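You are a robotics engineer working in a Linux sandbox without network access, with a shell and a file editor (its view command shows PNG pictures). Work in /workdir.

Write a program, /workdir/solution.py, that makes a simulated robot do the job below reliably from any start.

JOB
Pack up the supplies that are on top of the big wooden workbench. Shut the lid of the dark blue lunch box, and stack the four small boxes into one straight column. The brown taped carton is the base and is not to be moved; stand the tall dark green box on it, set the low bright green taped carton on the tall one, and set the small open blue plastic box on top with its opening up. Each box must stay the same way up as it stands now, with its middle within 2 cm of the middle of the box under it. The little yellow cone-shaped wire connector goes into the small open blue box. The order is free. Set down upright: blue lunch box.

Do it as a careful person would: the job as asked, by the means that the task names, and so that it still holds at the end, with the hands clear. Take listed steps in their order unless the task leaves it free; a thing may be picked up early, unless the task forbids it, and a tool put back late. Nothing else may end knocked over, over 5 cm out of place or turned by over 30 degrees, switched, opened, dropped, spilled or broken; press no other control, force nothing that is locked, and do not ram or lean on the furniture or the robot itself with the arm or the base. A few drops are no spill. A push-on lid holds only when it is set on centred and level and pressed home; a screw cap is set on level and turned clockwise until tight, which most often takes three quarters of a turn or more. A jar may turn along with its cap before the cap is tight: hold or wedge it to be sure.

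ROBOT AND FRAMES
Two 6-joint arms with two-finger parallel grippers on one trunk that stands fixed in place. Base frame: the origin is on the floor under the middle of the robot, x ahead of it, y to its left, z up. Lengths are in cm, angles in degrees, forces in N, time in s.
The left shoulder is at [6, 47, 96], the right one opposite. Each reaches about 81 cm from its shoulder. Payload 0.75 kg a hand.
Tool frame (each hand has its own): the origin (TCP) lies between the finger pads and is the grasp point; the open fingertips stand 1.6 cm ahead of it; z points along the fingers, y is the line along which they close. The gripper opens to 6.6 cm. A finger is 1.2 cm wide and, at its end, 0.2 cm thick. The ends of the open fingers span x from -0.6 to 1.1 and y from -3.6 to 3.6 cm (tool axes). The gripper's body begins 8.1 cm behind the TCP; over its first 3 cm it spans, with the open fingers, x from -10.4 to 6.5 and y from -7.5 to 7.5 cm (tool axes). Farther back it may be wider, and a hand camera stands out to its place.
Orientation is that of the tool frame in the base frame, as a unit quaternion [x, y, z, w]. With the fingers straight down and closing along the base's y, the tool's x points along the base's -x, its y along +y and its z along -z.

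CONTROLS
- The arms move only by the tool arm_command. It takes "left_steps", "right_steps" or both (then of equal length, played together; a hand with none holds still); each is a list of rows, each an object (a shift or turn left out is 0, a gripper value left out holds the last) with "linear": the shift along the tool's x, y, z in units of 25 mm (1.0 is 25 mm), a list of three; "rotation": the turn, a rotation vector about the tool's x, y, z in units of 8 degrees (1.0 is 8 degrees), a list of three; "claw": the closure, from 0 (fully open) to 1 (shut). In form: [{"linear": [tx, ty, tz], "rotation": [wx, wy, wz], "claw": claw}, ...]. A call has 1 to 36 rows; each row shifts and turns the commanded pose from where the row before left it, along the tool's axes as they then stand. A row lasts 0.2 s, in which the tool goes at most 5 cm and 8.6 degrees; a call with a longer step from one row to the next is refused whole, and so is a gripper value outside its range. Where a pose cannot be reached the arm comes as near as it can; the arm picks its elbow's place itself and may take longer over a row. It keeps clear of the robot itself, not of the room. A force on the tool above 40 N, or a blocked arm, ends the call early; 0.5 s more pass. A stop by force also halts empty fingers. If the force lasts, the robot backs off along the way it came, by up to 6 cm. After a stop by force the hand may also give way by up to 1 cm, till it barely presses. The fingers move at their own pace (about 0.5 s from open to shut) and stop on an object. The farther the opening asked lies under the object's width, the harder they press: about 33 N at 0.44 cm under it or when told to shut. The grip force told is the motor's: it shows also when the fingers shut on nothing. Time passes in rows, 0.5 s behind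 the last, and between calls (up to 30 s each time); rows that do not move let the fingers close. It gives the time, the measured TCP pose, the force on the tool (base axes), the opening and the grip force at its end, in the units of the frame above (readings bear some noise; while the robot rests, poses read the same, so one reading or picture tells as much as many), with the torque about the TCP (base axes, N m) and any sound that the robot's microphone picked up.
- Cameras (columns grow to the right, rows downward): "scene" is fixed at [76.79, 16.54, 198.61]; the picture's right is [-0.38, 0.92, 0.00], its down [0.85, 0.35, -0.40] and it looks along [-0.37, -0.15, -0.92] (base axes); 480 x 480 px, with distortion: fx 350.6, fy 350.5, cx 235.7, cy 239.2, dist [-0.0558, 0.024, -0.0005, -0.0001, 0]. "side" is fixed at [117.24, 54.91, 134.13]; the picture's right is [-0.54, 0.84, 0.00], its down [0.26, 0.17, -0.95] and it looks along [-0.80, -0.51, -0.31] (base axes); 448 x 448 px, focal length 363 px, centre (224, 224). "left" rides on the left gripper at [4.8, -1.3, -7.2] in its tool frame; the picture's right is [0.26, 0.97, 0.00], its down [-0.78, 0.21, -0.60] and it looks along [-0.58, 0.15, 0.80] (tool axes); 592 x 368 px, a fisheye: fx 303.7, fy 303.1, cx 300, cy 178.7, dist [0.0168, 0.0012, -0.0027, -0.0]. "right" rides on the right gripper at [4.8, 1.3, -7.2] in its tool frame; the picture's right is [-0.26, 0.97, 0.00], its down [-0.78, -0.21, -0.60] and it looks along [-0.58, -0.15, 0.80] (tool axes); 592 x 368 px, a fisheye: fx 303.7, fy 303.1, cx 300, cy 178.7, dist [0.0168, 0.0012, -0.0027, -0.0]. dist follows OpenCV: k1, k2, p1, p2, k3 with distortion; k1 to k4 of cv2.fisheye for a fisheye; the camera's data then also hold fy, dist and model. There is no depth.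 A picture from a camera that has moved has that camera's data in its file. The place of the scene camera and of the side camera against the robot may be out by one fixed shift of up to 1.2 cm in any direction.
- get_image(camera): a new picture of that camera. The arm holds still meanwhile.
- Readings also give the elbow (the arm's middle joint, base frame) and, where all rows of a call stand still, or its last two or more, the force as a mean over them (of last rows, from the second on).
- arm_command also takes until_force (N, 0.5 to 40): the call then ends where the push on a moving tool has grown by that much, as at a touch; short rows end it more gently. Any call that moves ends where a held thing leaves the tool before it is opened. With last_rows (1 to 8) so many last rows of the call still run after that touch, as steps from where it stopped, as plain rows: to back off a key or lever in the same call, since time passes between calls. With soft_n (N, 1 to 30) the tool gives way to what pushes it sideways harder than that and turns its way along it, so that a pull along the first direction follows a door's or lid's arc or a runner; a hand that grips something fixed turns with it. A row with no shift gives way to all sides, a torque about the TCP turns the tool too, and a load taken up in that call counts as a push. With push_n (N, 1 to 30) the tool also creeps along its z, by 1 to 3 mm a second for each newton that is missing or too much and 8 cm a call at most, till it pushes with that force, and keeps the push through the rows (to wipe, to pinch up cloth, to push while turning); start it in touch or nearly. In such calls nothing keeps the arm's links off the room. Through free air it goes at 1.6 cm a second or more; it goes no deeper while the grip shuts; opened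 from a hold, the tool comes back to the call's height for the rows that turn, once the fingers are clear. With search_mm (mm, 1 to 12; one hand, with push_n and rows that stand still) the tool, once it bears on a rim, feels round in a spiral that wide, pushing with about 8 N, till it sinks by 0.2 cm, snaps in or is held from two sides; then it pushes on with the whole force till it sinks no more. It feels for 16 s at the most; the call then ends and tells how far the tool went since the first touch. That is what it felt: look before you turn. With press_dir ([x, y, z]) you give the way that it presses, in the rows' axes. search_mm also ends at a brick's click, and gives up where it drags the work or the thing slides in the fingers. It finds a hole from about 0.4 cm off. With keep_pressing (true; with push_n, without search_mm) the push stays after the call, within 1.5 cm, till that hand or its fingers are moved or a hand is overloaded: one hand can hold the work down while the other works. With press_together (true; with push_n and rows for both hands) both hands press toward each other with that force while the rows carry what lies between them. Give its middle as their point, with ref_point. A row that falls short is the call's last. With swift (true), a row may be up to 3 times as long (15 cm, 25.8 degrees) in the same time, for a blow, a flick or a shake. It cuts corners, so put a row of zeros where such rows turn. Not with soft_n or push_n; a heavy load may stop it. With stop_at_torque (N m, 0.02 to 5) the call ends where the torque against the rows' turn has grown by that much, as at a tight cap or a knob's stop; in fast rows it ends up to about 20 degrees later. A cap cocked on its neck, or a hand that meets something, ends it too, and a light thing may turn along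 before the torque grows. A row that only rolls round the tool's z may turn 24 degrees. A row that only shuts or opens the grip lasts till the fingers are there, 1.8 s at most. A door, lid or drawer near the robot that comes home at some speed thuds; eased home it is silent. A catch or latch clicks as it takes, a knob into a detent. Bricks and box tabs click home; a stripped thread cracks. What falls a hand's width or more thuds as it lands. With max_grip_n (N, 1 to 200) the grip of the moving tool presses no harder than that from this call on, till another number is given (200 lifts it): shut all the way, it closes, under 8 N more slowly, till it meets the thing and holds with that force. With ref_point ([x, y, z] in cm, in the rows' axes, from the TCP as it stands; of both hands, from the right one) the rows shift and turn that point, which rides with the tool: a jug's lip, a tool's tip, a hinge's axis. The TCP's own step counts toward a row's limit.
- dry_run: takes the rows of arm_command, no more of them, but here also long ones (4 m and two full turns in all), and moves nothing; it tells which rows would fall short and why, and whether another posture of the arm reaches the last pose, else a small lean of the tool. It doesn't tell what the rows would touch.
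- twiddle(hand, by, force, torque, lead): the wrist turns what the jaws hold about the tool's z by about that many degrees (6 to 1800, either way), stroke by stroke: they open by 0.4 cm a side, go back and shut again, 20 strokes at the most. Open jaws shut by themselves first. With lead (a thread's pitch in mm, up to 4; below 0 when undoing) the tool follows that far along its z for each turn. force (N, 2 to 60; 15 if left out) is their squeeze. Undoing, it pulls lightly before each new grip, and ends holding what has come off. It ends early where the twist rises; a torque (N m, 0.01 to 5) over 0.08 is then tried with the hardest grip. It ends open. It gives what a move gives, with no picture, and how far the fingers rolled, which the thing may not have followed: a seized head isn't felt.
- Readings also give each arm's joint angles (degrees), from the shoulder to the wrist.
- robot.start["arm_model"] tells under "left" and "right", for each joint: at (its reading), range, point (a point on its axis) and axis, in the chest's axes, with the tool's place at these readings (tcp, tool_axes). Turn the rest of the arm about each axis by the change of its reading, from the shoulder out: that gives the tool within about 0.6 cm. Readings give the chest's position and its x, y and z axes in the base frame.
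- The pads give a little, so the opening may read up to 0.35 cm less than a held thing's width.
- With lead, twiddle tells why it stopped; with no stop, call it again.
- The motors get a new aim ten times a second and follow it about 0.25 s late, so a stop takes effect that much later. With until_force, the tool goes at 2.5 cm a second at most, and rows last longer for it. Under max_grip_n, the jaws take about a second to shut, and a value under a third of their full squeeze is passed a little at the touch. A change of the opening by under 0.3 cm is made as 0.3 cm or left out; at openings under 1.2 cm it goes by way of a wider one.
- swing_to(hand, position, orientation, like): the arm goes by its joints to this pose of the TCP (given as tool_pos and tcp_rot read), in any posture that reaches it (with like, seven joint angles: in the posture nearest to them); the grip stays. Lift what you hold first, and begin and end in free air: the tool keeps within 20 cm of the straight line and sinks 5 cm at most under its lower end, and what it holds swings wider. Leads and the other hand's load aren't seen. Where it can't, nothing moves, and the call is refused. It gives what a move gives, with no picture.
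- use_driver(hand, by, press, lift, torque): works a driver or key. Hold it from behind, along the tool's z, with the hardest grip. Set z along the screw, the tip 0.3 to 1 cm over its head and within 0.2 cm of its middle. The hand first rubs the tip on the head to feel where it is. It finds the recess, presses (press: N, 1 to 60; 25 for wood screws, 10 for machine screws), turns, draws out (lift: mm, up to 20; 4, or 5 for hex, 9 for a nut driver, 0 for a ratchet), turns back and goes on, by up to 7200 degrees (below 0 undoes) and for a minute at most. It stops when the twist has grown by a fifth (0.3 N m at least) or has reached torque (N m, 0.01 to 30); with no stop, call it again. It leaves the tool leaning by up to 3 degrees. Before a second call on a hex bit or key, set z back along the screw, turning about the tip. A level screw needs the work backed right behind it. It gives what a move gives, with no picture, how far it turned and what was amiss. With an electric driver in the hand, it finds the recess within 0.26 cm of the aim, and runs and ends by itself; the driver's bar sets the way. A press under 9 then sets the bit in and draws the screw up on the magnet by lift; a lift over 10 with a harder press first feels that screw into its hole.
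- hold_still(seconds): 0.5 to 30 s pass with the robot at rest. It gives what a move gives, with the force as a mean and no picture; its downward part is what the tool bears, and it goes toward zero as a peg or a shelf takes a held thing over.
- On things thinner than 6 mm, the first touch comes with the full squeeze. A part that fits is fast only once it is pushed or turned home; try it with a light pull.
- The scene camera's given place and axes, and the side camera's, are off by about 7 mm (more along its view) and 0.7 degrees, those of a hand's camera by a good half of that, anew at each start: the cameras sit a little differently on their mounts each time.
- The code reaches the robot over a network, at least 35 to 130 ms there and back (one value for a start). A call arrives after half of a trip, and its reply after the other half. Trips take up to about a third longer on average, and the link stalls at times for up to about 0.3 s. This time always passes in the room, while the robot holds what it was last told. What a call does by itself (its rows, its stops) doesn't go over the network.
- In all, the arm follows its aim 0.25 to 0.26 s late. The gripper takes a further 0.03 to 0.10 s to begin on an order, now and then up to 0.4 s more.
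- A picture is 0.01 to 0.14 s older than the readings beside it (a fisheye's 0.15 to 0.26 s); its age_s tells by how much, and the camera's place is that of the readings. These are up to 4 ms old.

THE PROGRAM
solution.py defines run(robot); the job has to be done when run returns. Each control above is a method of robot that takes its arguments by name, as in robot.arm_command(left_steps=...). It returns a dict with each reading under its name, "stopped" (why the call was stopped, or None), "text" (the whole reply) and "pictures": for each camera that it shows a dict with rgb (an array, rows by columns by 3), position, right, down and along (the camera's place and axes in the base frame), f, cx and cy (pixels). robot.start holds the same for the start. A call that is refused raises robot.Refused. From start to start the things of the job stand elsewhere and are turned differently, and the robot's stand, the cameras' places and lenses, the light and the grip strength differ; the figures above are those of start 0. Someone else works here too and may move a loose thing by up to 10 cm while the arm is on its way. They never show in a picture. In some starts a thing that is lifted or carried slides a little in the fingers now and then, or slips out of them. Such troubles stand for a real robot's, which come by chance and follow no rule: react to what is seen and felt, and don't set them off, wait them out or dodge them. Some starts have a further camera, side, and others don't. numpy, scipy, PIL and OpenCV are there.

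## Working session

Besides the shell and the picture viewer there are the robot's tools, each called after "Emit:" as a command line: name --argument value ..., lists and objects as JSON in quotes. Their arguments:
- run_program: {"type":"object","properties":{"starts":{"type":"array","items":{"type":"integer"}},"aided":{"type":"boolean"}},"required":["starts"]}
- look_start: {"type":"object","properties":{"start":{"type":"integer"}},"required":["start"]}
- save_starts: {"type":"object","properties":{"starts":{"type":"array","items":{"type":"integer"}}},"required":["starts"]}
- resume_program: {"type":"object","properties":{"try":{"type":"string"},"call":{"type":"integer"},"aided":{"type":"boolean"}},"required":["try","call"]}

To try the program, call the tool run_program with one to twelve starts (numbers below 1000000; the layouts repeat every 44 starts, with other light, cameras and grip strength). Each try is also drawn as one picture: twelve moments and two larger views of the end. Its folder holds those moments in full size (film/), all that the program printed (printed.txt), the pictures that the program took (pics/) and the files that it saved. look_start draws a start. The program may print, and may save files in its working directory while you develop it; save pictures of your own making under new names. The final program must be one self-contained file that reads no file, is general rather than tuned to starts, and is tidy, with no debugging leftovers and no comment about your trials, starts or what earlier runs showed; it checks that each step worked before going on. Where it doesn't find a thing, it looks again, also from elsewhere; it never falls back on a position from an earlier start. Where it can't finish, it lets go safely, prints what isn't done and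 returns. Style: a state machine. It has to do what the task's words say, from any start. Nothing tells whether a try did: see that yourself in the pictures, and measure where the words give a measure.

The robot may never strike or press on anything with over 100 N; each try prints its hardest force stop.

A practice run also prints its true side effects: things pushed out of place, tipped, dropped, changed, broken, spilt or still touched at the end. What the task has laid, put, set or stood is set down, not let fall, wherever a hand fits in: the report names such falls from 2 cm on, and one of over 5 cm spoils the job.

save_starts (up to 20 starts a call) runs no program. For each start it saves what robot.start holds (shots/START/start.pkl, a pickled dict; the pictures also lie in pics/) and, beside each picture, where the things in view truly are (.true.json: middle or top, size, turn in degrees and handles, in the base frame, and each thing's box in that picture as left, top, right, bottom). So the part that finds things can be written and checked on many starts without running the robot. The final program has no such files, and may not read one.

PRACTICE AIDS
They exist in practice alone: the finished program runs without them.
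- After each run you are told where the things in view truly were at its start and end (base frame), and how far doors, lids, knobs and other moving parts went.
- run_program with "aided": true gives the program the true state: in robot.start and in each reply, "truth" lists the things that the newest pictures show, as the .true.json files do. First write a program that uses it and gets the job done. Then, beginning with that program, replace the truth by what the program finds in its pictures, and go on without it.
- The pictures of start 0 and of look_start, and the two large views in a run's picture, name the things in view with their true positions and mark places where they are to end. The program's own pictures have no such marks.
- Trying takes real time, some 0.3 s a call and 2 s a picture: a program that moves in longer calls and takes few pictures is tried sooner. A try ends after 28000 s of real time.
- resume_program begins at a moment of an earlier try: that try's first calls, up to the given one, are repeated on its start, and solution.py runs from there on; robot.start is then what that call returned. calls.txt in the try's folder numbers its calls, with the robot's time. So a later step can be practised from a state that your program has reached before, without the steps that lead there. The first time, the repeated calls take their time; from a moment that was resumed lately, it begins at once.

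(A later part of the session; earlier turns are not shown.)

```bash
cd /workdir/dev; ls; wc -l parts/*; cat mk.sh; cat parts/60_plan.py
```

```text
a.png
a1.py
a2.py
a3.py
a4.py
a5.py
a6.py
a7.py
a8.py
b.png
b1.py
b2.py
b3.py
b4.py
b5.py
b6.py
b7.py
b8.py
b9.py
c.png
c1.py
c2.py
c3.py
c4.py
c5.py
c6.py
c7.py
c8.py
cam.py
core0.py
cstat.py
dbg.py
dbg_run.py
e1.py
e2.py
e3.py
e4.py
ed.py
f1.py
g1.py
g2.py
g7.py
h0.py
h1.npy
h1.py
h2.py
h3.py
h4.py
h5.py
h6.py
idx.pkl
kin.py
lay.py
lg.sh
m1.png
m2.png
m3.png
mk.sh
mont.py
p0.txt
p1.txt
parts
parts_v1
parts_v2
parts_v3
pm.py
summ.py
td.py
vis.py
x1.py
x2.py
x3.py
x4.py
x5.py
x6.py
x7.py
x8.py
z1.png
zoom.py
  116 parts/10_head.py
   14 parts/15_paint.py
  149 parts/20_shapes.py
  291 parts/30_view.py
  325 parts/40_arm.py
  107 parts/50_world.py
  181 parts/55_eyes.py
  340 parts/60_plan.py
  109 parts/65_route.py
  243 parts/70_skills.py
  160 parts/80_job.py
 2035 total
#!/bin/bash
# mk.sh [experiment]  -> solution.py with debug tail
cd /workdir/dev; if [ -n "$1" ]; then cat parts/[1-8]*.py dbg.py $1 > ../solution.py; else cat parts/*.py dbg.py dbg_run.py > ../solution.py; fi; python3 -m py_compile ../solution.py && wc -l ../solution.py
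# ---------------------------------------------------------------------------------- planning

def gaps(balls, blocks):
    """The least distance of each set of balls from the blocks."""
    gap = np.full(balls.shape[:-2], 50.0)
    for pose, size in blocks:
        out = np.abs((balls[..., :3] - pose[:3, 3]) @ pose[:3, :3]) - size / 2
        distances = norm(np.maximum(out, 0)) + np.minimum(out.max(-1), 0) - balls[..., 3]
        gap = np.minimum(gap, distances.min(-1))
    return gap


def heights(balls):
    return (balls[..., 2] - balls[..., 3]).min(-1) - BENCH


def strain(joints):
    """The cost of postures that are stretched, folded or near the wrist's dead point."""
    elbow, wrist = joints[..., 2], np.abs(joints[..., 4])
    cost = (4 * ramp(elbow, 60, 28) ** 2 + 3 * ramp(elbow, 135, 165) ** 2
            + 0.5 * ramp(wrist, 14, 4) + 0.5 * ramp(wrist, 70, 120))
    return np.where(allowed(joints), cost, np.inf)


def posture_costs(arm, poses, blocks, opening=WIDE_OPEN, room=2.5, least=0.25):
    """The cost of putting the tool at each of these poses: `room` around it is ample."""
    joints = arm.joints_at(poses)
    costs = strain(joints)
    reached = np.isfinite(costs)
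    balls = arm.balls_at(joints[reached], opening)
    gap = np.minimum(gaps(balls, blocks), heights(balls) + np.minimum(1.5 * heights(balls), 1.2))
    costs[reached] += np.where(gap > least, 4 * ramp(gap, room, least) ** 2, np.inf)
    return costs


def pitched(yaw, pitch):
    """The tool's axes when it points along yaw, dipped by pitch, with its camera underneath."""
    return turn(2, yaw) @ turn(1, 90 + np.asarray(pitch))


def backed(poses, distance):
    return poses @ pose_of(-np.multiply.outer(distance, Z))


@dataclass
class Grasps:
    """Ways to grip a thing: the tool's poses in the thing's frame, how far back along its fingers
    the hand is clear of the thing, and their costs."""
    poses: np.ndarray
    gates: np.ndarray
    costs: np.ndarray
    opening: float

    def __getitem__(self, index):
        return Grasps(self.poses[index], self.gates[index], self.costs[index], self.opening)

    def access(self, arm, places, blocks):
        """Per place of the thing and per grasp, the cost of going in, lifting and backing out."""
        tools = places[..., None, :, :] @ self.poses
        costs = np.array([posture_costs(arm, poses, blocks, self.opening) for poses in
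                          (tools, shifted(tools, 2 * Z), backed(tools, self.gates / 2),
                           backed(tools, self.gates + 1))])
        return costs.max(0) + 0.3 * costs.mean(0)


def box_grasps(box, off_centre_cost):
    """Grips across the box's width near its top, from its near end or from above."""
    length, _, height = box.size
    depths = (2.5, 4) if height > 10 else (1.5, 2.8) if height > 5 else (1.1, 1.7)
    pitch, back, depth = grid(np.r_[12:40:4, 40:91:10], np.linspace(-1, 1, 7) * (length / 2 - 0.9), depths).T
    poses = pose_of(np.c_[-back, 0 * back, height / 2 - depth], pitched(0, pitch))
    slope = np.radians(pitch)
    gates = 1.8 + np.minimum((length / 2 - back + 1.8) / (np.cos(slope) + 1e-6), (depth + 1.8) / np.sin(slope))
    costs = off_centre_cost * (back / 3) ** 2 + 0.2 * (depth == depths[0]) + 0.5 * (back < 0)
    body = carry_balls(poses, hand_balls(WIDE_OPEN)[24:])
    clear = ((back >= 0) | (pitch >= 50)) & (gaps(body, [(np.eye(4), box.size)]) > 1)
    clear &= heights(body) + BENCH + height / 2 > 0.15
    return Grasps(poses, gates, costs, WIDE_OPEN)[clear]


def connector_grasps():
    """Grips from any side, with the fingertips just above the bench."""
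    yaw, pitch = grid(np.arange(0, 360, 15), np.arange(40, 91, 10)).T
    poses = pose_of(axes=pitched(yaw, pitch))
    poses = shifted(poses, -poses[:, :3, :3] @ (FINGERTIP - 0.7 * Z) - 0.1 * Z)
    costs = 0.6 * np.sin(np.radians(yaw)) ** 2 + 0.01 * np.abs(pitch - 70)
    return Grasps(poses, np.full(len(yaw), 5.0), costs, 4.0)


def drop_poses(box, away):
    """Tool poses, in the open box's frame, with the fingertips in it; and their costs.

    The hand leans from the heading `away` in that frame, or from the nearer end of the box.
    """
    end = away - wrap(away, 180)
    way, tilt, roll, along, depth = grid(np.linspace(end, away, 3), np.arange(0, 46, 7.5), [-90, 0, 90],
                                         np.arange(-1, 3.1, 1), np.arange(2.5, 5.6, 0.5)).T
    axes = pitched(way, 90 - tilt) @ turn(2, roll + way - end)
    tips = np.outer(along, turn(2, end) @ X) + np.outer(box.size[2] / 2 - depth, Z)
    poses = pose_of(tips - axes @ FINGERTIP, axes)
    points = carry(poses, finger_edges(RELEASE_OPENING, 26)[:, :2].reshape(-1, 3))
    room = np.maximum((box.size[:2] / 2 - 0.27 - np.abs(points[..., :2])).min(-1),
                      points[..., 2] - box.size[2] / 2).min(-1)
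    costs = 1.5 * ramp(room, 0.9, 0.3) + 3 * np.maximum(4.8 - depth, 0)
    return Grasps(poses, depth + 1.8, costs, RELEASE_OPENING)[room > 0.3]


def pulling_touches(box, side):
    """Two ways to draw a box towards one of its long sides with one finger's pad: hooked behind
    the other side, or laid on the top. With each comes how far to aim below it."""
    _, width, height = box.size / 2
    for opening, offsets, depth, press, pitches, rolls in (
            (WIDE_OPEN, [-width - 0.6, -width - 1.1], 1.2, 0.0, np.arange(40, 66, 5), np.arange(0, 41, 10)),
            (3.6, [width - 1.0], -0.3, 2.8, [30], [75])):
        yaw, pitch, roll, back, offset = grid(np.arange(0, 71, 7.5), pitches, rolls, [0, 1.5, 2.5, 3.4], offsets).T
        axes = pitched(-side * yaw, pitch) @ turn(2, -side * roll)
        tips = np.c_[-back, side * offset, np.full_like(back, height - depth)]
        poses = pose_of(tips - axes @ (FINGERTIP - side * Y * opening / 2), axes)
        points = np.pad(finger_edges(opening, 26).reshape(-1, 3), ((0, 0), (0, 1)))
        room = gaps(carry_balls(poses, np.r_[points, hand_balls(opening)]), [(np.eye(4), box.size)])
        gates = 1.8 + (depth + 1.8) / np.sin(np.radians(pitch))
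        costs = ramp(room, 0.6, 0.2) + press * (1 + 0.1 * back)
        yield Grasps(poses, gates, costs, opening)[room > 0.15], press


def lid_arc(world, arm):
    """The poses in which the shut fingers push the lid over from behind, and their cost."""
    box = world.lunch_box
    angles = np.r_[105, np.arange(105, 19, -5), 5]
    tips = carry(box.pose @ lid_pose(angles), np.array([[3.2, 0, LID_THICKNESS]]))[:, 0]
    tips[0] -= 3.5 * box.pose[:3, 0]
    tips[-2, :2] = tips[-1, :2]
    facing = heading(box.pose[:3, 0])
    radial = wrap(heading(box.middle - arm.shoulder) - facing)
    yaw, first, last = grid([0, np.clip(radial, -20, 20)], [25, 35, 45], [55, 65, 75]).T[..., None]
    axes = pitched(facing + yaw, last + (first - last) * ramp(angles, 20, 105))
    poses = pose_of(tips - axes @ FINGERTIP, axes)
    costs = posture_costs(arm, poses, world.obstacles(box), 0).max(-1)
    costs += (np.abs(first - 35) + np.abs(last - 75))[:, 0] / 50
    return poses[costs.argmin()], costs.min()


@dataclass
class Transfer:
    """One arm takes a thing from where it stands, with one grasp, to the column or the bench.

    With `press` the thing is not gripped but pulled along the bench.
    """
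    cost: float
    arm: Arm
    thing: Thing
    start: np.ndarray
    grasp: Grasps
    place: np.ndarray = None
    support: Thing = None
    press: float = None
    joints_at_grip: np.ndarray = None


def cheapest(options):
    return min(options, key=lambda option: option.cost)


class Planner:
    """Chooses the next transfer. A layout maps things to poses, which may be still to come."""

    DETOUR = 2.5
    USUAL_FETCH = 4.5
    TIGHT = 9.0
    HOPELESS = 20.0
    PULL_LENGTH = 6.5

    def __init__(self, world):
        self.world = world
        self.fixed = world.obstacles(*world.boxes, world.connector)
        self.layout = {thing: thing.pose for thing in world.placed() if thing is not world.lunch_box}
        self.pending = world.boxes[len(world.column):]
        self.grasps = {box: box_grasps(box, 0.4 if box is world.open_box else 1.2) for box in self.pending}
        for grasps in self.grasps.values():
            grasps.costs += RANDOM.uniform(0, world.whim, len(grasps.costs))

    def blocks(self, layout, *without):
        return self.fixed + [(pose, thing.size) for thing, pose in layout.items() if thing not in without]

    def ahead(self, layout, box):
        """The layout when it is this box's turn to go on to the column."""
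        layout = dict(layout)
        for earlier in self.pending[:self.pending.index(box)]:
            support = self.world.under(earlier)
            layout[earlier] = shifted(layout[support], Z * (support.size[2] + earlier.size[2]) / 2)
        return layout

    def take(self, arm, box, layout):
        """The box's pose with either end towards the hand, and the cost of each grasp on each."""
        ends = layout[box] @ pose_of(axes=turn(2, [0, 180]))
        return ends, self.grasps[box].access(arm, ends, self.blocks(layout, box)) + self.grasps[box].costs

    def put(self, arm, box):
        """The box's poses on the column in every heading, and the cost of each grasp at each."""
        layout, support = self.ahead(self.layout, box), self.world.under(box)
        yaws = np.arange(0, 360, 7.5)
        places = shifted(layout[support] @ pose_of(axes=turn(2, yaws)), Z * (support.size[2] + box.size[2]) / 2)
        costs = self.grasps[box].access(arm, places, self.blocks(layout, box))
        return places, costs + 0.5 * np.abs(np.sin(np.radians(yaws)))[:, None]

    def stack(self, arm, box):
        (ends, take), (places, put) = self.take(arm, box, self.layout), self.put(arm, box)
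        costs = take.min(0) + put.min(0)
        best = costs.argmin()
        return Transfer(costs[best], arm, box, ends[take[:, best].argmin()], self.grasps[box][best],
                        places[put[:, best].argmin()], self.world.under(box))

    def drop(self, arm, layout):
        """How the arm best reaches into the open box, and the cost."""
        box = self.world.open_box
        drops = drop_poses(box, heading(layout[box][:3, 3] - arm.shoulder) - heading(layout[box][:3, 0]))
        costs = drops.costs + 0.5 * drops.access(arm, layout[box], self.blocks(layout, box, self.world.connector))
        return drops[costs.argmin()], costs.min()

    def fetch(self, layout):
        connector, grasps, options = self.world.connector, connector_grasps(), []
        for arm in self.world.arms:
            costs = grasps.access(arm, layout[connector], self.blocks(layout, connector)) + grasps.costs
            if np.isfinite(costs.min()):
                costs += self.drop(arm, layout)[1]
            options.append(Transfer(costs.min(), arm, connector, layout[connector], grasps[costs.argmin()]))
        return cheapest(options)

    def fetches(self, layout):
        """The connector's transfer before each of the boxes that are still to be stacked."""
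        return [self.fetch(self.ahead(layout, box)) for box in self.pending]

    def grip_cost(self, box, layout):
        """How hard a box will be to grip when its turn comes."""
        later = self.ahead(layout, box)
        return min(self.HOPELESS, *[self.take(arm, box, later)[1].min() for arm in self.world.arms])

    def pull(self, layout):
        """The best way to draw the low box, which the base can hem in, out sideways."""
        box = self.world.low_box
        blocks, best = self.blocks(layout, box), Transfer(np.inf, None, box, None, None)
        for end, side in itertools.product(layout[box] @ pose_of(axes=turn(2, [0, 180])), (-1, 1)):
            way = shifted(end, np.outer([0, 0.5, 1], side * self.PULL_LENGTH * end[:3, 1]))
            gap = gaps(carry_balls(way, box.balls()), blocks)
            if gap[1:].min() < min(gap[0], 1.5) - 0.5 or box.corners(way[-1])[:, 0].min() < self.world.front:
                continue
            after = self.grip_cost(box, {**layout, box: way[-1]})
            for arm, (touches, press) in itertools.product(self.world.arms, pulling_touches(box, side)):
                costs = touches.access(arm, way, blocks).max(0) + touches.costs + 0.1 * after
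                costs += RANDOM.uniform(0, self.world.whim, len(costs))
                if costs.min() < best.cost:
                    best = Transfer(costs.min(), arm, box, end, touches[costs.argmin()], way[-1], press=press)
        return best

    def hindrances(self, layout):
        """How hard each thing will be to get at when its turn comes."""
        world, costs = self.world, {box: self.grip_cost(box, layout) for box in self.pending}
        if costs.get(world.low_box, 0) > self.TIGHT:
            costs[world.low_box] = min(costs[world.low_box], self.TIGHT + 0.5 * self.pull(layout).cost)
        if world.connector in layout:
            costs[world.connector] = np.clip(cheapest(self.fetches(layout)).cost - self.USUAL_FETCH, 0, self.HOPELESS)
        return costs

    def free_spots(self, box):
        """Poses on the bench among the things of the job, in every heading, and their costs."""
        front = self.world.front
        x, y, yaw = grid(np.arange(front + 3, CLUTTER_X - 8, 2.5), np.arange(-45, 46, 3.0),
                         np.arange(0, 360, 15.0)).T
        spots = pose_of(np.c_[x, y, np.full_like(x, BENCH + box.size[2] / 2)], turn(2, yaw)).reshape(-1, 24, 4, 4)
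        foot = carry_balls(spots, box.balls()[box.balls()[:, 2] < 0.01 - box.size[2] / 2] + [0, 0, 1, 0])
        gap = gaps(foot, self.blocks(self.layout, box))
        return spots, np.where((foot[..., 0].min(-1) > front) & (gap > 2), 2 * ramp(gap, 5, 2), np.inf)

    def by_spot(self, arm, box, spots, blocks, costs):
        """For each spot, the best of the grasps with these costs elsewhere, and its whole cost."""
        chosen = np.argsort(costs)[:24]
        chosen = chosen[costs[chosen] <= costs.min() + 2]
        table = np.full(spots.shape[:2] + (len(chosen),), np.inf)
        if np.isfinite(costs.min()):
            facing = np.abs(wrap(heading(spots[..., :3, 0]) - heading(spots[..., :3, 3] - arm.shoulder))) < 110
            table[facing] = self.grasps[box][chosen].access(arm, spots[facing], blocks) + costs[chosen]
        return chosen[table.argmin(-1)], table.min(-1)

    def set_aside(self, box, limit=np.inf):
        """The best transfer of a box to a spot on the bench from which it can go on, or None.

        Its cost takes in the way on to the column and what the other things are hindered by then.
        """
        spots, costs = self.free_spots(box)
        spots[np.isinf(costs)] = np.nan
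        later = self.blocks(self.ahead(self.layout, box), box)
        onward = np.min([self.by_spot(arm, box, spots, later, self.put(arm, box)[1].min(0)
                                      + self.grasps[box].costs)[1] for arm in self.world.arms], axis=0)
        costs += np.minimum(onward, np.roll(onward, 12, 1)) + self.DETOUR
        transfer = None
        for arm in self.world.arms:
            ends, take = self.take(arm, box, self.layout)
            grasps, totals = self.by_spot(arm, box, spots, self.blocks(self.layout, box), take.min(0))
            totals += costs
            for _ in range(10):
                best = np.unravel_index(totals.argmin(), totals.shape)
                if totals[best] >= limit:
                    break
                hindrances = self.hindrances({**self.layout, box: spots[best]})
                cost = totals[best] + sum(hindrances.values()) - hindrances[box]
                if cost < limit:
                    limit, end = cost, ends[take[:, grasps[best]].argmin()]
                    transfer = Transfer(cost, arm, box, end, self.grasps[box][grasps[best]], spots[best])
                totals[norm(spots[..., :2, 3] - spots[best][:2, 3]) < 7] = np.inf
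        return transfer

    def next_transfer(self):
        """The connector or the next box, unless it pays to move some box on the bench first."""
        arms, first, top = self.world.arms, self.pending[0], self.world.pile[-1]
        if top in self.pending[1:]:
            transfer = self.set_aside(top)
            if transfer is None:
                raise Trouble(f"no arm can take the {top.name} off the column")
            return transfer
        fetches = self.fetches(self.layout) if self.world.connector in self.layout else []
        fetch_now = fetches and fetches[0].cost < cheapest(fetches).cost + 0.5
        if fetch_now and fetches[0].cost < self.USUAL_FETCH + self.DETOUR:
            return fetches[0]
        direct = cheapest(self.stack(arm, first) for arm in arms)
        hindrances = self.hindrances(self.layout)
        transfer, gain = fetches[0] if fetch_now else direct, 0
        for box in self.pending:
            least = min((self.put(arm, box)[1] + self.grasps[box].costs).min() for arm in arms)
            own = min(direct.cost, 2 * self.HOPELESS) if box is first else least + hindrances[box]
            cost = own + sum(hindrances.values()) - hindrances[box]
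            detour = self.set_aside(box, cost - gain) if cost - gain > least + self.DETOUR else None
            if detour:
                transfer, gain = detour, cost - detour.cost
        if not gain and self.TIGHT < hindrances.get(self.world.low_box, 0) < self.grip_cost(self.world.low_box, self.layout):
            return self.pull(self.layout)
        if np.isinf(transfer.cost):
            raise Trouble(f"no arm can take the {first.name} to the column")
        return transfer
```

```bash
cd /workdir/dev; cat parts/10_head.py parts/50_world.py parts/80_job.py
```

```text
"""Shut the lunch box, put the wire connector into the open box and stack the four boxes.

The scene camera gives the layout. A hand's own camera lines its fingers up with what it grips,
and the other hand's camera watches each box on to the column. Boxes that the stacking arm
cannot reach are passed to it by way of the bench.

Lengths are in cm, angles in degrees, forces in N. A pose is a 4 x 4 matrix in the base frame.
"""
import contextlib
import copy
import itertools
from collections import Counter
from dataclasses import dataclass
from enum import Enum, IntEnum, auto

import cv2
import numpy as np
from scipy.linalg import block_diag
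from scipy.spatial.transform import Rotation

BENCH = 90.0
WORK_AREA = ((40.0, 82.0), (-64.0, 66.0))
CLUTTER_X = 77.0
X, Y, Z = np.eye(3)
RANDOM = np.random.default_rng(0)


class Trouble(Exception):
    """A step did not work out."""


class Stopped(Trouble):
    """The robot ended a move early."""


# ---------------------------------------------------------------------------------- geometry

def turn(axis, degrees):
    """Rotation matrices about axis 0, 1 or 2."""
    angle = np.radians(np.asarray(degrees, float))
    i, j = (axis + 1) % 3, (axis + 2) % 3
    matrix = np.zeros(angle.shape + (3, 3))
    matrix[..., axis, axis] = 1
    matrix[..., i, i] = matrix[..., j, j] = np.cos(angle)
    matrix[..., j, i], matrix[..., i, j] = np.sin(angle), -np.sin(angle)
    return matrix


def pose_of(position=(0, 0, 0), axes=np.eye(3)):
    position = np.asarray(position, float)
    pose = np.zeros(np.broadcast_shapes(position.shape[:-1], axes.shape[:-2]) + (4, 4))
    pose[..., :3, :3], pose[..., :3, 3], pose[..., 3, 3] = axes, position, 1
    return pose


def inverse(pose):
    axes = np.swapaxes(pose[..., :3, :3], -1, -2)
    return pose_of(-(axes @ pose[..., :3, 3:])[..., 0], axes)


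def carry(pose, points):
    """Points given in a pose's frame, in the frame around it."""
    return points @ np.swapaxes(pose[..., :3, :3], -1, -2) + pose[..., None, :3, 3]


def shifted(pose, shift):
    return pose_of(shift) @ pose


def twist(values, pivot):
    """The motion by a shift and a rotation vector (six values) about a pivot."""
    axes = Rotation.from_rotvec(values[..., 3:].reshape(-1, 3), degrees=True).as_matrix()
    axes = axes.reshape(values.shape[:-1] + (3, 3))
    return pose_of(values[..., :3] + pivot - axes @ pivot, axes)


def between(start, end):
    """The shift and the rotation vector, in base axes, from one pose to another."""
    turned = Rotation.from_matrix(end[:3, :3] @ start[:3, :3].T).as_rotvec(degrees=True)
    return np.r_[end[:3, 3] - start[:3, 3], turned]


def wrap(angle, period=360):
    return (angle + period / 2) % period - period / 2


def heading(vector):
    return np.degrees(np.arctan2(vector[..., 1], vector[..., 0]))


def lean(pose):
    return np.degrees(np.arccos(np.clip(pose[..., 2, 2], -1, 1)))


def norm(vectors):
    return np.sqrt((np.asarray(vectors) ** 2).sum(-1))


def grid(*ranges):
    return np.stack(np.meshgrid(*ranges, indexing="ij"), -1).reshape(-1, len(ranges))


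def cells(length, spacing):
    """The middles of equal cells that fill a length centred on zero."""
    count = max(1, round(length / spacing))
    return (np.arange(count) + 0.5) * length / count - length / 2


def resampled(rows, places, new_places):
    return np.transpose([np.interp(new_places, places, column) for column in rows.T])


def ramp(values, zero, one):
    return np.clip((values - zero) / (one - zero), 0, 1)


# ------------------------------------------------------------------------------------ things

@dataclass(eq=False)
class Thing:
    name: str
    shape: Shape
    paints: list
    squeeze: float = 0.0
    weight: float = 0.0
    pose: np.ndarray = None

    @property
    def size(self):
        return self.shape.size

    @property
    def middle(self):
        return self.pose[:3, 3]

    def fills(self, opening):
        """Whether fingers that stop at this opening have the thing between them."""
        return self.size[1] - 0.9 < opening < max(self.size[1] + 0.45, 2.6)

    def stood_under(self, pose, level=BENCH):
        """Its pose when it stands upright on a level under this pose."""
        return pose_of(np.r_[pose[:2, 3], level + self.size[2] / 2], turn(2, heading(pose[:3, 0])))

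    def corners(self, pose=None):
        return carry(self.pose if pose is None else pose, grid(*np.outer(self.size, [-0.5, 0.5])))

    def balls(self):
        """Points all over its surface, in its own frame."""
        points = grid(*[np.linspace(-length, length, int(length / 2.4) + 2) / 2 for length in self.size])
        points = points[(np.abs(points) > self.size / 2 - 0.01).any(-1)]
        return np.c_[points, np.zeros(len(points))]


class World:
    """The arms, and the things of the job where they are believed to be."""

    def __init__(self, robot):
        self.arms = [Arm(robot, side) for side in ("left", "right")]
        self.base = Thing("brown carton", taped_carton((11, 7, 6), Paint.BROWN, Paint.BROWN_SIDE, 2.42, 2.75),
                          [Paint.BROWN, Paint.TAPE])
        self.tall_box = Thing("tall dark green box", plain_box((8.5, 6, 15), Paint.GLOSSY_DARK, 0.2),
                              [Paint.DARK], 25, 0.35)
        self.low_box = Thing("bright green carton",
                             taped_carton((9, 5, 4), Paint.GREEN, Paint.GREEN_SIDE, 2.45, 1.83), [Paint.GREEN], 20, 0.15)
        self.open_box = Thing("open blue box", plain_box((9.5, 5.7, 7), Paint.BLUE, 0.25, 0.27),
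                              [Paint.BLUE], 15, 0.05)
        self.connector = Thing("wire connector", winged_cone(), [Paint.YELLOW], 10)
        self.lunch_box = Thing("lunch box", lunch_box(105), [Paint.NAVY])
        self.boxes = [self.base, self.tall_box, self.low_box, self.open_box]
        self.front = np.inf
        self.lid_angle = 105
        self.latched = self.stowed = False
        self.whim = 0.0  # random cost that makes a choice come out differently after it has failed

    def other(self, arm):
        return self.arms[arm is self.arms[0]]

    def under(self, box):
        return self.boxes[self.boxes.index(box) - 1]

    def offset(self, box):
        """How far a box is from where it belongs on the one under it."""
        support = self.under(box)
        return box.middle - support.middle - Z * (support.size[2] + box.size[2]) / 2

    @property
    def pile(self):
        """The base and the boxes that are somewhere above it."""
        return [self.base] + [box for box in self.boxes[1:] if box in self.placed()
                              and box.middle[2] > BENCH + box.size[2] / 2 + 2]

    @property
    def column(self):
        """The boxes that stand well on one another, from the base up."""
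        def stands_well(box):
            return box in self.pile and self.base.pose is not None and norm(self.offset(box)) < 1.4

        return [self.base, *itertools.takewhile(stands_well, self.boxes[1:])]

    def set_lid(self, angle):
        self.lid_angle, self.lunch_box.shape = angle, lunch_box(angle)

    def standing(self):
        """The things that are neither in a hand nor put away."""
        things = [self.lunch_box] + self.boxes + [self.connector] * (not self.stowed)
        return [thing for thing in things if all(arm.load is not thing for arm in self.arms)]

    def placed(self):
        return [thing for thing in self.standing() if thing.pose is not None]

    def blocks(self, *without):
        things = [thing for thing in self.placed() if thing not in without]
        blocks = [(thing.pose, thing.size) for thing in things]
        if self.lunch_box in things:
            blocks.append((self.lunch_box.pose @ lid_pose(self.lid_angle) @ pose_of(Z * LID_THICKNESS / 2),
                           np.r_[LUNCH_BOX_SIZE[:2] + [1, 0], LID_THICKNESS]))
        return blocks

    def obstacles(self, *without):
        """The blocks, and one more for whatever lies on the bench behind the things of the job."""
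        return self.blocks(*without) + [(pose_of((CLUTTER_X + 20, 0, BENCH)), np.array([40, 200, 14]))]


# --------------------------------------------------------------------------------------- job

class State(Enum):
    SURVEY = auto()
    SEARCH = auto()
    ALIGN = auto()
    PLAN = auto()
    LID = auto()
    PULL = auto()
    PICK = auto()
    STOW = auto()
    SET_ASIDE = auto()
    STACK = auto()
    CHECK = auto()
    RECOVER = auto()
    FINISH = auto()
    DONE = auto()


class Job:
    """The state machine: each state has a method of its name that returns the next state."""

    MOST_TROUBLES, MOST_TRANSFERS = 14, 30
    TRIES_AT_LID = TRIES_AT_SEARCH = 3

    def __init__(self, robot):
        self.world = World(robot)
        self.eyes = Eyes(robot, self.world)
        self.skills = Skills(self.world, self.eyes)
        self.failures = (Trouble, robot.Refused)
        self.troubles = Counter()
        self.transfer, self.transfers, self.missing = None, 0, []
        self.aligned = self.checked = False

    def run(self):
        state = State.SURVEY
        while state is not State.DONE:
            try:
                state = getattr(self, state.name.lower())()
            except self.failures as trouble:
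                print(f"{state.name}: {trouble}")
                self.troubles[state] += 1
                hopeless = (sum(self.troubles.values()) > self.MOST_TROUBLES
                            or self.troubles[State.SEARCH] >= self.TRIES_AT_SEARCH)
                state = State.FINISH if hopeless else State.RECOVER

    def survey(self):
        for arm in sorted(self.world.arms, key=lambda arm: -arm.pose[0, 3]):
            self.skills.park(arm)
        self.missing = self.eyes.survey(self.eyes.picture("scene"), self.world.standing())
        return State.SEARCH if self.missing else State.PLAN

    def search(self):
        """Look for what is missing from elsewhere. The boxes are stacked even without the connector."""
        for view in self.skills.other_views():
            self.missing = self.eyes.survey(view, self.missing, insist=True)
            if not self.missing:
                return State.PLAN
        if self.missing != [self.world.connector]:
            raise Trouble(f"the {self.missing[0].name} is not to be found")
        self.world.connector.pose = None
        return State.PLAN

    def align(self):
        """A first look by each hand from well away ties its camera to the scene camera."""
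        for arm in self.world.arms:
            box = min(self.world.boxes[1:], key=lambda box: norm(box.middle - arm.shoulder))
            arm.set_opening(WIDE_OPEN)
            self.skills.inspect(arm, box, distance=36, elevation=45, room=7)
            self.skills.park(arm)
        self.aligned = True
        return State.PLAN

    def plan(self):
        world = self.world
        stacked = world.column == world.boxes
        if not self.aligned:
            return State.ALIGN
        if not world.latched and self.troubles[State.LID] < self.TRIES_AT_LID:
            return State.LID
        if not self.checked and (stacked or world.pile != world.column):
            return State.CHECK
        if stacked or self.transfers >= self.MOST_TRANSFERS:
            return State.FINISH
        self.transfers += 1
        self.transfer = Planner(world).next_transfer()
        return State.PICK if self.transfer.press is None else State.PULL

    def lid(self):
        self.skills.shut_lid()
        return State.SURVEY

    def pull(self):
        self.skills.pull(self.transfer)
        return State.SURVEY

    def pick(self):
        self.checked = False
        self.skills.pick(self.transfer)
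        if self.transfer.thing is self.world.connector:
            return State.STOW
        return State.STACK if self.transfer.support else State.SET_ASIDE

    def stow(self):
        self.skills.stow(self.transfer.arm)
        self.world.whim = 0.0
        return State.SURVEY

    def set_aside(self):
        self.skills.set_down(self.transfer, self.transfer.place @ inverse(self.transfer.arm.grip))
        return State.SURVEY

    def stack(self):
        self.skills.stack(self.transfer)
        self.world.whim = 0.0
        return State.SURVEY

    def check(self):
        self.skills.measure_pile()
        self.checked = True
        return State.PLAN

    def recover(self):
        """Empty the hands, park them, and start afresh from what the cameras show."""
        for arm in sorted(self.world.arms, key=lambda arm: arm.load is not None):
            if arm.load:
                self.skills.put_back(self.transfer)
            self.skills.withdraw(arm)
        for arm in self.world.arms:
            arm.forget_error()
        self.aligned = self.checked = False
        self.world.whim += 0.6
        return State.SURVEY

    def finish(self):
        """Leave the hands empty and clear, and tell how the job stands."""
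        world = self.world
        for arm in sorted(world.arms, key=lambda arm: arm.load is not None):
            with contextlib.suppress(*self.failures):
                if arm.load:
                    self.skills.put_back(self.transfer)
            with contextlib.suppress(*self.failures):
                if arm.load:
                    arm.touch_down(arm.pose, arm.pose[2, 3] - BENCH)
                    self.skills.let_go(arm, self.transfer.grasp)
                self.skills.withdraw(arm)
        undone = [f"the {thing.name} was not found" for thing in self.missing]
        undone += [f"the {box.name} is not on the column" for box in world.boxes[len(world.column):]]
        if not undone and not self.checked:
            undone.append("the column could not be measured")
        if not world.stowed:
            undone.append("the wire connector is not in the open box")
        if not world.latched:
            undone.append("the lunch box's lid is not latched")
        print("Not done: " + "; ".join(undone) if undone else "The job is done.")
        return State.DONE


def run(robot):
    Job(robot).run()
```

```bash
cd /workdir/dev; cat parts/65_route.py parts/70_skills.py
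```

```text
def levelled(arm, path):
    """The path with its wrist joints bent so that the load stays upright between the ends."""
    def tilts(joints):
        return (arm.pose_at(joints) @ arm.grip)[..., :2, 2]

    wanted = np.linspace(tilts(path[0]), tilts(path[-1]), len(path))
    path = path.copy()
    for _ in range(4):
        misses = wanted - tilts(path)
        slopes = (tilts(path[:, None] + 0.01 * np.eye(6)[3:]) - tilts(path)[:, None]) / 0.01
        square = np.swapaxes(slopes, 1, 2) @ slopes + 2e-5 * np.eye(2)
        path[:, 3:] += np.clip((slopes @ np.linalg.solve(square, misses[..., None]))[..., 0], -15, 15)
    upright = norm(wanted - tilts(path)).max() < 0.15 and np.abs(np.diff(path, axis=0)).max() < 9
    return path if upright else None


class Router:
    """Finds a path of joints for one arm, clear of the things, the bench and the other arm."""

    def __init__(self, world, arm, room):
        self.arm, self.room = arm, room
        self.blocks = world.obstacles() + world.other(arm).blocks()
        self.load = None if arm.load is None else carry_balls(arm.grip, arm.load.balls())
        self.upright = arm.load in world.boxes

    def clearances(self, joints):
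        balls = self.arm.balls_at(joints)
        if self.load is not None:
            balls = np.concatenate([balls, carry_balls(self.arm.pose_at(joints), self.load)], -2)
        return np.minimum(gaps(balls, self.blocks), heights(balls))

    def through(self, *stops):
        """The path through these joints, or None if it comes too near something."""
        path = [stops[0][None]]
        for start, end in zip(stops[:-1], stops[1:]):
            path.append(np.linspace(start, end, int(np.abs(end - start).max() / 2) + 2)[1:])
        path = np.concatenate(path)
        path = levelled(self.arm, path) if self.upright else path
        if path is None or not allowed(path[len(path) // 8 + 1:]).all():
            return None
        gone = np.r_[0, np.cumsum(norm(np.diff(self.arm.pose_at(path)[:, :3, 3], axis=0)))]
        clearances = self.clearances(path)
        needed = np.minimum(clearances[0] + 0.12 * gone, clearances[-1] + 0.12 * (gone[-1] - gone)) - 0.3
        return path if (clearances > np.minimum(needed, self.room)).all() else None

    def stops_near(self, joints):
        """Postures a little above and behind one, the nearest first."""
        pose = self.arm.pose_at(joints)
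        inward = (self.arm.shoulder - pose[:3, 3]) * [1, 1, 0]
        moves = [up * Z + back * way for up in (0, 5, 11, 19, 28) for back in (0, 6, 14, 24)
                 for way in (-pose[:3, 2], inward / norm(inward)) if up or back]
        stops = nearest_wrist(self.arm.joints_at(shifted(pose, np.array(sorted(moves, key=norm)))), joints)
        stops = stops[allowed(stops) & (stops[:, 2] > min(joints[2], 42))]
        return [stop for stop in stops if self.clearances(stop) > self.room]

    def route(self, goal):
        start = self.arm.joints
        path = self.through(start, goal)
        if path is not None:
            return path
        firsts = [stop for stop in self.stops_near(start) if self.through(start, stop) is not None]
        lasts = [stop for stop in self.stops_near(goal) if self.through(stop, goal) is not None]
        ways = [[stop] for stop in firsts + lasts] + list(itertools.product(firsts, lasts))
        ways.sort(key=lambda way: norm(np.diff([start, *way, goal], axis=0)[:, :3]).sum())
        ways = ways[:60] + ways[60::max(len(ways) // 120, 1)]
        if not self.upright:
            ways += [[first, self.arm.home, last] for first in firsts[::4] for last in lasts[::4]]
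        for way in ways:
            path = self.through(start, *way, goal)
            if path is not None:
                return path
        return None


def nearest_wrist(joints, like):
    """Of the wrist's two postures, the one nearer to `like` that leaves room to move."""
    other = flipped(joints)
    nearer = (norm(other - like) < norm(joints - like)) & (np.abs(other[..., [3, 5]]).max(-1) < 130)
    return np.where((nearer & allowed(other))[..., None], other, joints)


def viewpoints(world, arm, sights, distance, elevation, room, facing=None):
    """Poses from which the hand's camera sees the things at the given poses, the best first.

    `distance`, `elevation` and the heading `facing` are what is liked, not what must be.
    """
    points = np.concatenate([thing.corners(pose) * 0.8 + pose[:3, 3] * 0.2 for thing, pose in sights])
    target = (points.min(0) + points.max(0)) / 2
    radial = heading(target - arm.shoulder)
    yaw, slope, far, above = grid(radial + np.arange(-48, 49, 12), np.arange(-5, 76, 8),
                                  distance * np.array([0.8, 1, 1.2, 1.5, 1.9]), [0, 8, 18]).T
    spread = np.degrees(np.arctan(np.ptp(points[:, 2]) * 0.62 / far))
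    angle = np.radians(np.maximum(spread + 9, 15) + above)
    axes = pitched(yaw, slope + np.degrees(angle))
    ray = np.c_[-np.sin(angle), -0.13 * np.sign(arm.mount[1, 3]) * np.sin(angle), np.cos(angle)]
    poses = pose_of(target - (axes @ (arm.mount[:3, 3] + ray * far[:, None])[..., None])[..., 0], axes)
    other = world.other(arm)
    costs = posture_costs(arm, poses, world.obstacles() + other.blocks() + [
        (pose, thing.size) for thing, pose in sights], room=room * 1.5, least=room)
    costs += 3 * np.abs(np.log(far / distance)) + np.abs(slope - elevation) / 25 + above / 40
    costs += np.abs(wrap(yaw - (radial if facing is None else facing))) / 60
    costs += RANDOM.uniform(0, world.whim, len(costs))
    best = np.argsort(costs)[:150]
    best = best[np.isfinite(costs[best])]
    blocks, balls = world.blocks(*[thing for thing, _ in sights]), other.balls_at(other.joints)
    hidden = [hidden_behind((poses[index] @ arm.mount)[:3, 3], points, blocks, balls).mean() for index in best]
    return poses[best[np.argsort(costs[best] + 6 * np.array(hidden))]]


# ------------------------------------------------------------------------------------ skills

class Skills:
    """The single acts that the job is made of. Each checks itself and raises Trouble if it fails."""

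    def __init__(self, world, eyes):
        self.world, self.eyes = world, eyes

    def travel(self, arm, goals, room=3.5):
        """Go to the first of these postures that a clear path leads to."""
        def first_path():
            for router in (Router(self.world, arm, room * share) for share in (1, 0.5)):
                for path in (router.route(goal) for goal in goals if allowed(goal)):
                    if path is not None:
                        return path
            raise Trouble(f"no clear way for the {arm.side} arm")

        arm.persist(first_path, 3.0 if arm.load else 4.0)

    def go(self, arm, poses, room=3.5):
        joints = arm.joints_at(np.reshape(poses, (-1, 4, 4)))
        self.travel(arm, [*nearest_wrist(joints, arm.joints), *joints[:1]], room)

    def park(self, arm):
        if np.abs(arm.joints - arm.home).max() > 3:
            self.travel(arm, [arm.home])
        arm.extra_lag[:] = 0

    def withdraw(self, arm):
        """Take an empty hand out from between the things, back along its fingers, and park it."""
        if gaps(arm.balls_at(arm.joints), self.world.blocks()) < 2.5:
            with contextlib.suppress(Trouble):
                arm.slide(shifted(backed(arm.pose, 6), Z), within=3)
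        self.park(arm)

    def other_views(self):
        """Pictures of the bench by every camera, from one place after another."""
        for camera in ("scene", "side"):
            if camera in self.eyes.robot.start["pictures"]:
                yield self.eyes.picture(camera)
        for inward, arm in itertools.product((40, 0, 70), self.world.arms):
            way = turn(2, -inward * arm.outward) @ X
            with contextlib.suppress(Trouble):
                arm.set_opening(WIDE_OPEN)
                self.go(arm, pose_of(arm.shoulder + 36 * way + 26 * Z, pitched(heading(way), 75)), 7)
                view = self.eyes.hand_view(arm)
                self.park(arm)
                yield view

    def look_at(self, arm, thing, poses, room):
        """Sight a thing from the best of these viewpoints, and from elsewhere if that fails."""
        for _ in range(2):
            self.go(arm, poses[:4], room + 0.5)
            if self.eyes.sight(arm, thing):
                return
            poses = poses[norm(poses[:, :3, 3] - arm.pose[:3, 3]) > 6]
        raise Trouble(f"the {thing.name} is not where it was")

    def inspect(self, arm, thing, distance=24, elevation=35, room=3.0, facing=None):
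        self.look_at(arm, thing, viewpoints(self.world, arm, [(thing, thing.pose)], distance, elevation, room,
                                            facing), room)

    def shut_lid(self):
        """Push the lid over, then press on it harder and harder until its catch clicks."""
        world, box = self.world, self.world.lunch_box
        arm = min(world.arms, key=lambda arm: lid_arc(world, arm)[1])
        poses, cost = lid_arc(world, arm)
        if np.isinf(cost):
            raise Trouble("no arm can reach the lid")
        poses = poses if world.lid_angle else poses[[-2, -2, -1]]
        before, clicks = box.middle, arm.clicks
        arm.set_opening(0, max_grip_n=10)
        self.go(arm, poses[0])
        if self.eyes.survey(self.eyes.picture("scene"), [box]) or norm(box.middle - before) > 1.5:
            raise Trouble("the lunch box is not where it was")
        arm.follow(arm.line(poses[1:-1]), 1.2, touching=True)
        world.set_lid(0)
        arm.touch_down(shifted(poses[-1], Z), 3.5)
        with contextlib.suppress(Stopped):
            for force in range(4, 38, 3):
                if arm.clicks == clicks:
                    arm.press(force)
        arm.slide(poses[-2], within=1.5)
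        world.latched = arm.clicks > clicks
        if not world.latched:
            raise Trouble("the lid's catch did not click")

    def enter(self, arm, thing, grasp, tolerance):
        """Line the fingers up with a thing by the hand's camera, then go in along them."""
        self.go(arm, backed(thing.pose @ grasp.poses, grasp.gates + 1.2))
        for attempt in range(7):
            if not self.eyes.sight(arm, thing):
                raise Trouble(f"the {thing.name} does not show in front of the fingers")
            gate = backed(thing.pose @ grasp.poses, grasp.gates)
            off = np.abs(inverse(gate) @ arm.pose)[:2, 3]
            if attempt and (off < np.array(tolerance) + 0.02 * attempt).all():
                return arm.slide(thing.pose @ grasp.poses)
            arm.slide(gate, within=min(tolerance))
        raise Trouble(f"the fingers do not line up with the {thing.name}")

    def reach(self, transfer):
        """Bring the open fingers to where a transfer begins."""
        arm, thing, grasp = transfer.arm, transfer.thing, transfer.grasp
        thing.pose = transfer.start
        arm.set_opening(WIDE_OPEN)
        self.inspect(arm, thing, facing=heading((thing.pose @ grasp.poses)[:3, 2]))
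        arm.set_opening(grasp.opening)
        self.enter(arm, thing, grasp, (0.35, 0.2 if thing is self.world.connector else 0.1))

    def pull(self, transfer):
        """Draw a box along the bench with one finger."""
        arm, box = transfer.arm, transfer.thing
        self.reach(transfer)
        before, tool = box.middle, shifted(arm.pose, -transfer.press * Z)
        goal = shifted(tool, (transfer.place - transfer.start)[:3, 3])
        with contextlib.suppress(Stopped):
            arm.follow(arm.line([tool, goal]), 0.6, touching=True)
        arm.slide(shifted(backed(arm.pose, transfer.grasp.gates), Z), within=1.5)
        self.park(arm)
        if self.eyes.survey(self.eyes.picture("scene"), [box]) or norm(box.middle - before) < 1:
            raise Trouble(f"the {box.name} did not follow the finger")

    def pick(self, transfer):
        arm, thing, grasp = transfer.arm, transfer.thing, transfer.grasp
        self.reach(transfer)
        with contextlib.suppress(Stopped):
            arm.set_opening(0, max_grip_n=thing.squeeze)
        if not thing.fills(arm.opening):
            self.let_go(arm, grasp)
            raise Trouble(f"the fingers missed the {thing.name}")
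        place = (inverse(thing.pose) @ arm.pose)[:3, 3]
        if thing is not self.world.connector:
            place[1] = 0
        arm.load, arm.grip = thing, inverse(pose_of(place, grasp.poses[:3, :3]))
        transfer.joints_at_grip = arm.joints
        arm.slide(shifted(arm.pose, 2.5 * Z), pace=0.8, within=1)

    def set_down(self, transfer, tool):
        """Lower the load by feel to where it stands when the tool has about this pose."""
        arm, thing = transfer.arm, transfer.thing
        self.go(arm, shifted(tool, 4.5 * Z))
        arm.touch_down(shifted(tool, 3.5 * Z), 7, step=0.7)
        self.let_go(arm, transfer.grasp)
        thing.pose = thing.stood_under(thing.pose)

    def put_back(self, transfer):
        """Set the load down again where it was taken up."""
        arm = transfer.arm
        with contextlib.suppress(Stopped):
            arm.slide(shifted(arm.pose, 2.5 * Z), within=2)
        self.set_down(transfer, arm.pose_at(transfer.joints_at_grip))
        transfer.thing.pose = transfer.start

    def let_go(self, arm, grasp):
        if arm.load:
            arm.load.pose = arm.pose @ arm.grip
        arm.load = None
        arm.set_opening(max(grasp.opening, arm.opening + 0.6))
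        arm.slide(backed(arm.pose, grasp.gates + 1), within=1.5)

    def stow(self, arm):
        """Take the connector in the hand down into the open box."""
        world, planner = self.world, Planner(self.world)
        drop, cost = planner.drop(arm, planner.layout)
        if np.isinf(cost):
            raise Trouble("the open box is out of reach")
        self.inspect(arm, world.open_box, elevation=50)
        self.enter(arm, world.open_box, drop, (0.2, 0.3))
        world.stowed = True
        self.let_go(arm, drop)
        self.park(arm)
        if self.eyes.spilt(self.eyes.picture("scene")):
            world.stowed = False
            raise Trouble("the wire connector lies beside the open box")

    def watch(self, watcher, arm, goal):
        """Correct by the other hand's camera how the load sits in the hand; its miss of a goal."""
        load = self.eyes.gauge(watcher, arm.load, arm.pose @ arm.grip)
        arm.grip = inverse(arm.pose) @ load
        return between(load, goal)

    def hover(self, watcher, arm, goal):
        """Bring the load level to a pose in the air."""
        for attempt in range(5):
            arm.slide(goal @ inverse(arm.grip), pace=0.8, within=0.25)
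            miss = self.watch(watcher, arm, goal)
            if norm(miss[:2]) < 0.4 + 0.1 * attempt and norm(miss[3:5]) < 2.5 + 0.5 * attempt:
                return
        raise Trouble(f"the {arm.load.name} does not come over its place")

    def stack(self, transfer):
        """Set a box on the column while the other hand's camera watches it."""
        world, arm, box, support = self.world, transfer.arm, transfer.thing, transfer.support
        watcher, place = world.other(arm), transfer.place.copy()
        inward = (arm.shoulder - place[:3, 3]) * [1, 1, 0]
        self.go(arm, shifted(place, 4.5 * Z + 4 * inward / norm(inward)) @ inverse(arm.grip))
        watcher.set_opening(WIDE_OPEN)
        sights = [(box, place), (support, support.pose), (box, arm.pose @ arm.grip)]
        self.look_at(watcher, support, viewpoints(world, watcher, sights, 28, 35, 4), 3)
        if norm(self.watch(watcher, arm, arm.pose @ arm.grip)[:3]) > 1.5:
            arm.slide(sights[-1][1] @ inverse(arm.grip), pace=0.8, within=1)
            self.eyes.sight(watcher, support)
        place[:2, 3] = support.middle[:2]
        for tolerance in (0.7, 0.9, 1.2):
            self.hover(watcher, arm, shifted(place, 1.6 * Z))
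            arm.touch_down(place @ inverse(arm.grip))
            miss = self.watch(watcher, arm, place)
            if max(norm(miss[:2]), abs(miss[2])) < tolerance:
                break
            arm.slide(shifted(arm.pose, 1.5 * Z), pace=0.8, within=1)
        else:
            raise Trouble(f"the {box.name} does not settle on its place")
        level = support.middle[2] + support.size[2] / 2
        self.let_go(arm, transfer.grasp)
        box.pose = box.stood_under(box.pose, level)
        box.pose = box.stood_under(self.eyes.gauge(watcher, box, box.pose), level)

    def measure_pile(self):
        """Measure from both sides how each box of the pile stands on the one under it."""
        world, pile = self.world, self.world.pile
        weights, sums = np.zeros((len(pile) - 1, 3, 3)), np.zeros((len(pile) - 1, 3))
        for arm in world.arms:
            with contextlib.suppress(Trouble):
                arm.set_opening(WIDE_OPEN)
                self.look_at(arm, pile[-1], viewpoints(world, arm, [(box, box.pose) for box in pile], 34, 25, 5), 4)
                view = self.eyes.hand_view(arm)
                seen = [self.eyes.measure(view, box, box.pose, [0.7, 0.7, 0.15, 0.5, 0.5, 4],
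                                          [1.8, 1.8, 0.3, 1, 1, 12])
                        for box in pile]
                ray = (pile[-1].middle - view.pose[:3, 3]) * [1, 1, 0]
                weight = np.eye(3) - 0.85 * np.outer(ray, ray) / (ray @ ray)
                for index, (lower, upper) in enumerate(zip(seen, seen[1:])):
                    if lower is not None and upper is not None:
                        weights[index] += weight
                        sums[index] += weight @ (upper - lower)[:3, 3]
            self.park(arm)
        for index in reversed(range(len(pile) - 1)):
            if not weights[index].any():
                raise Trouble(f"the {pile[index + 1].name} does not show on the {pile[index].name}")
            middle = pile[index + 1].middle - np.linalg.solve(weights[index], sums[index])
            pile[index].pose = shifted(pile[index].pose, (middle - pile[index].middle) * [1, 1, 0])
```

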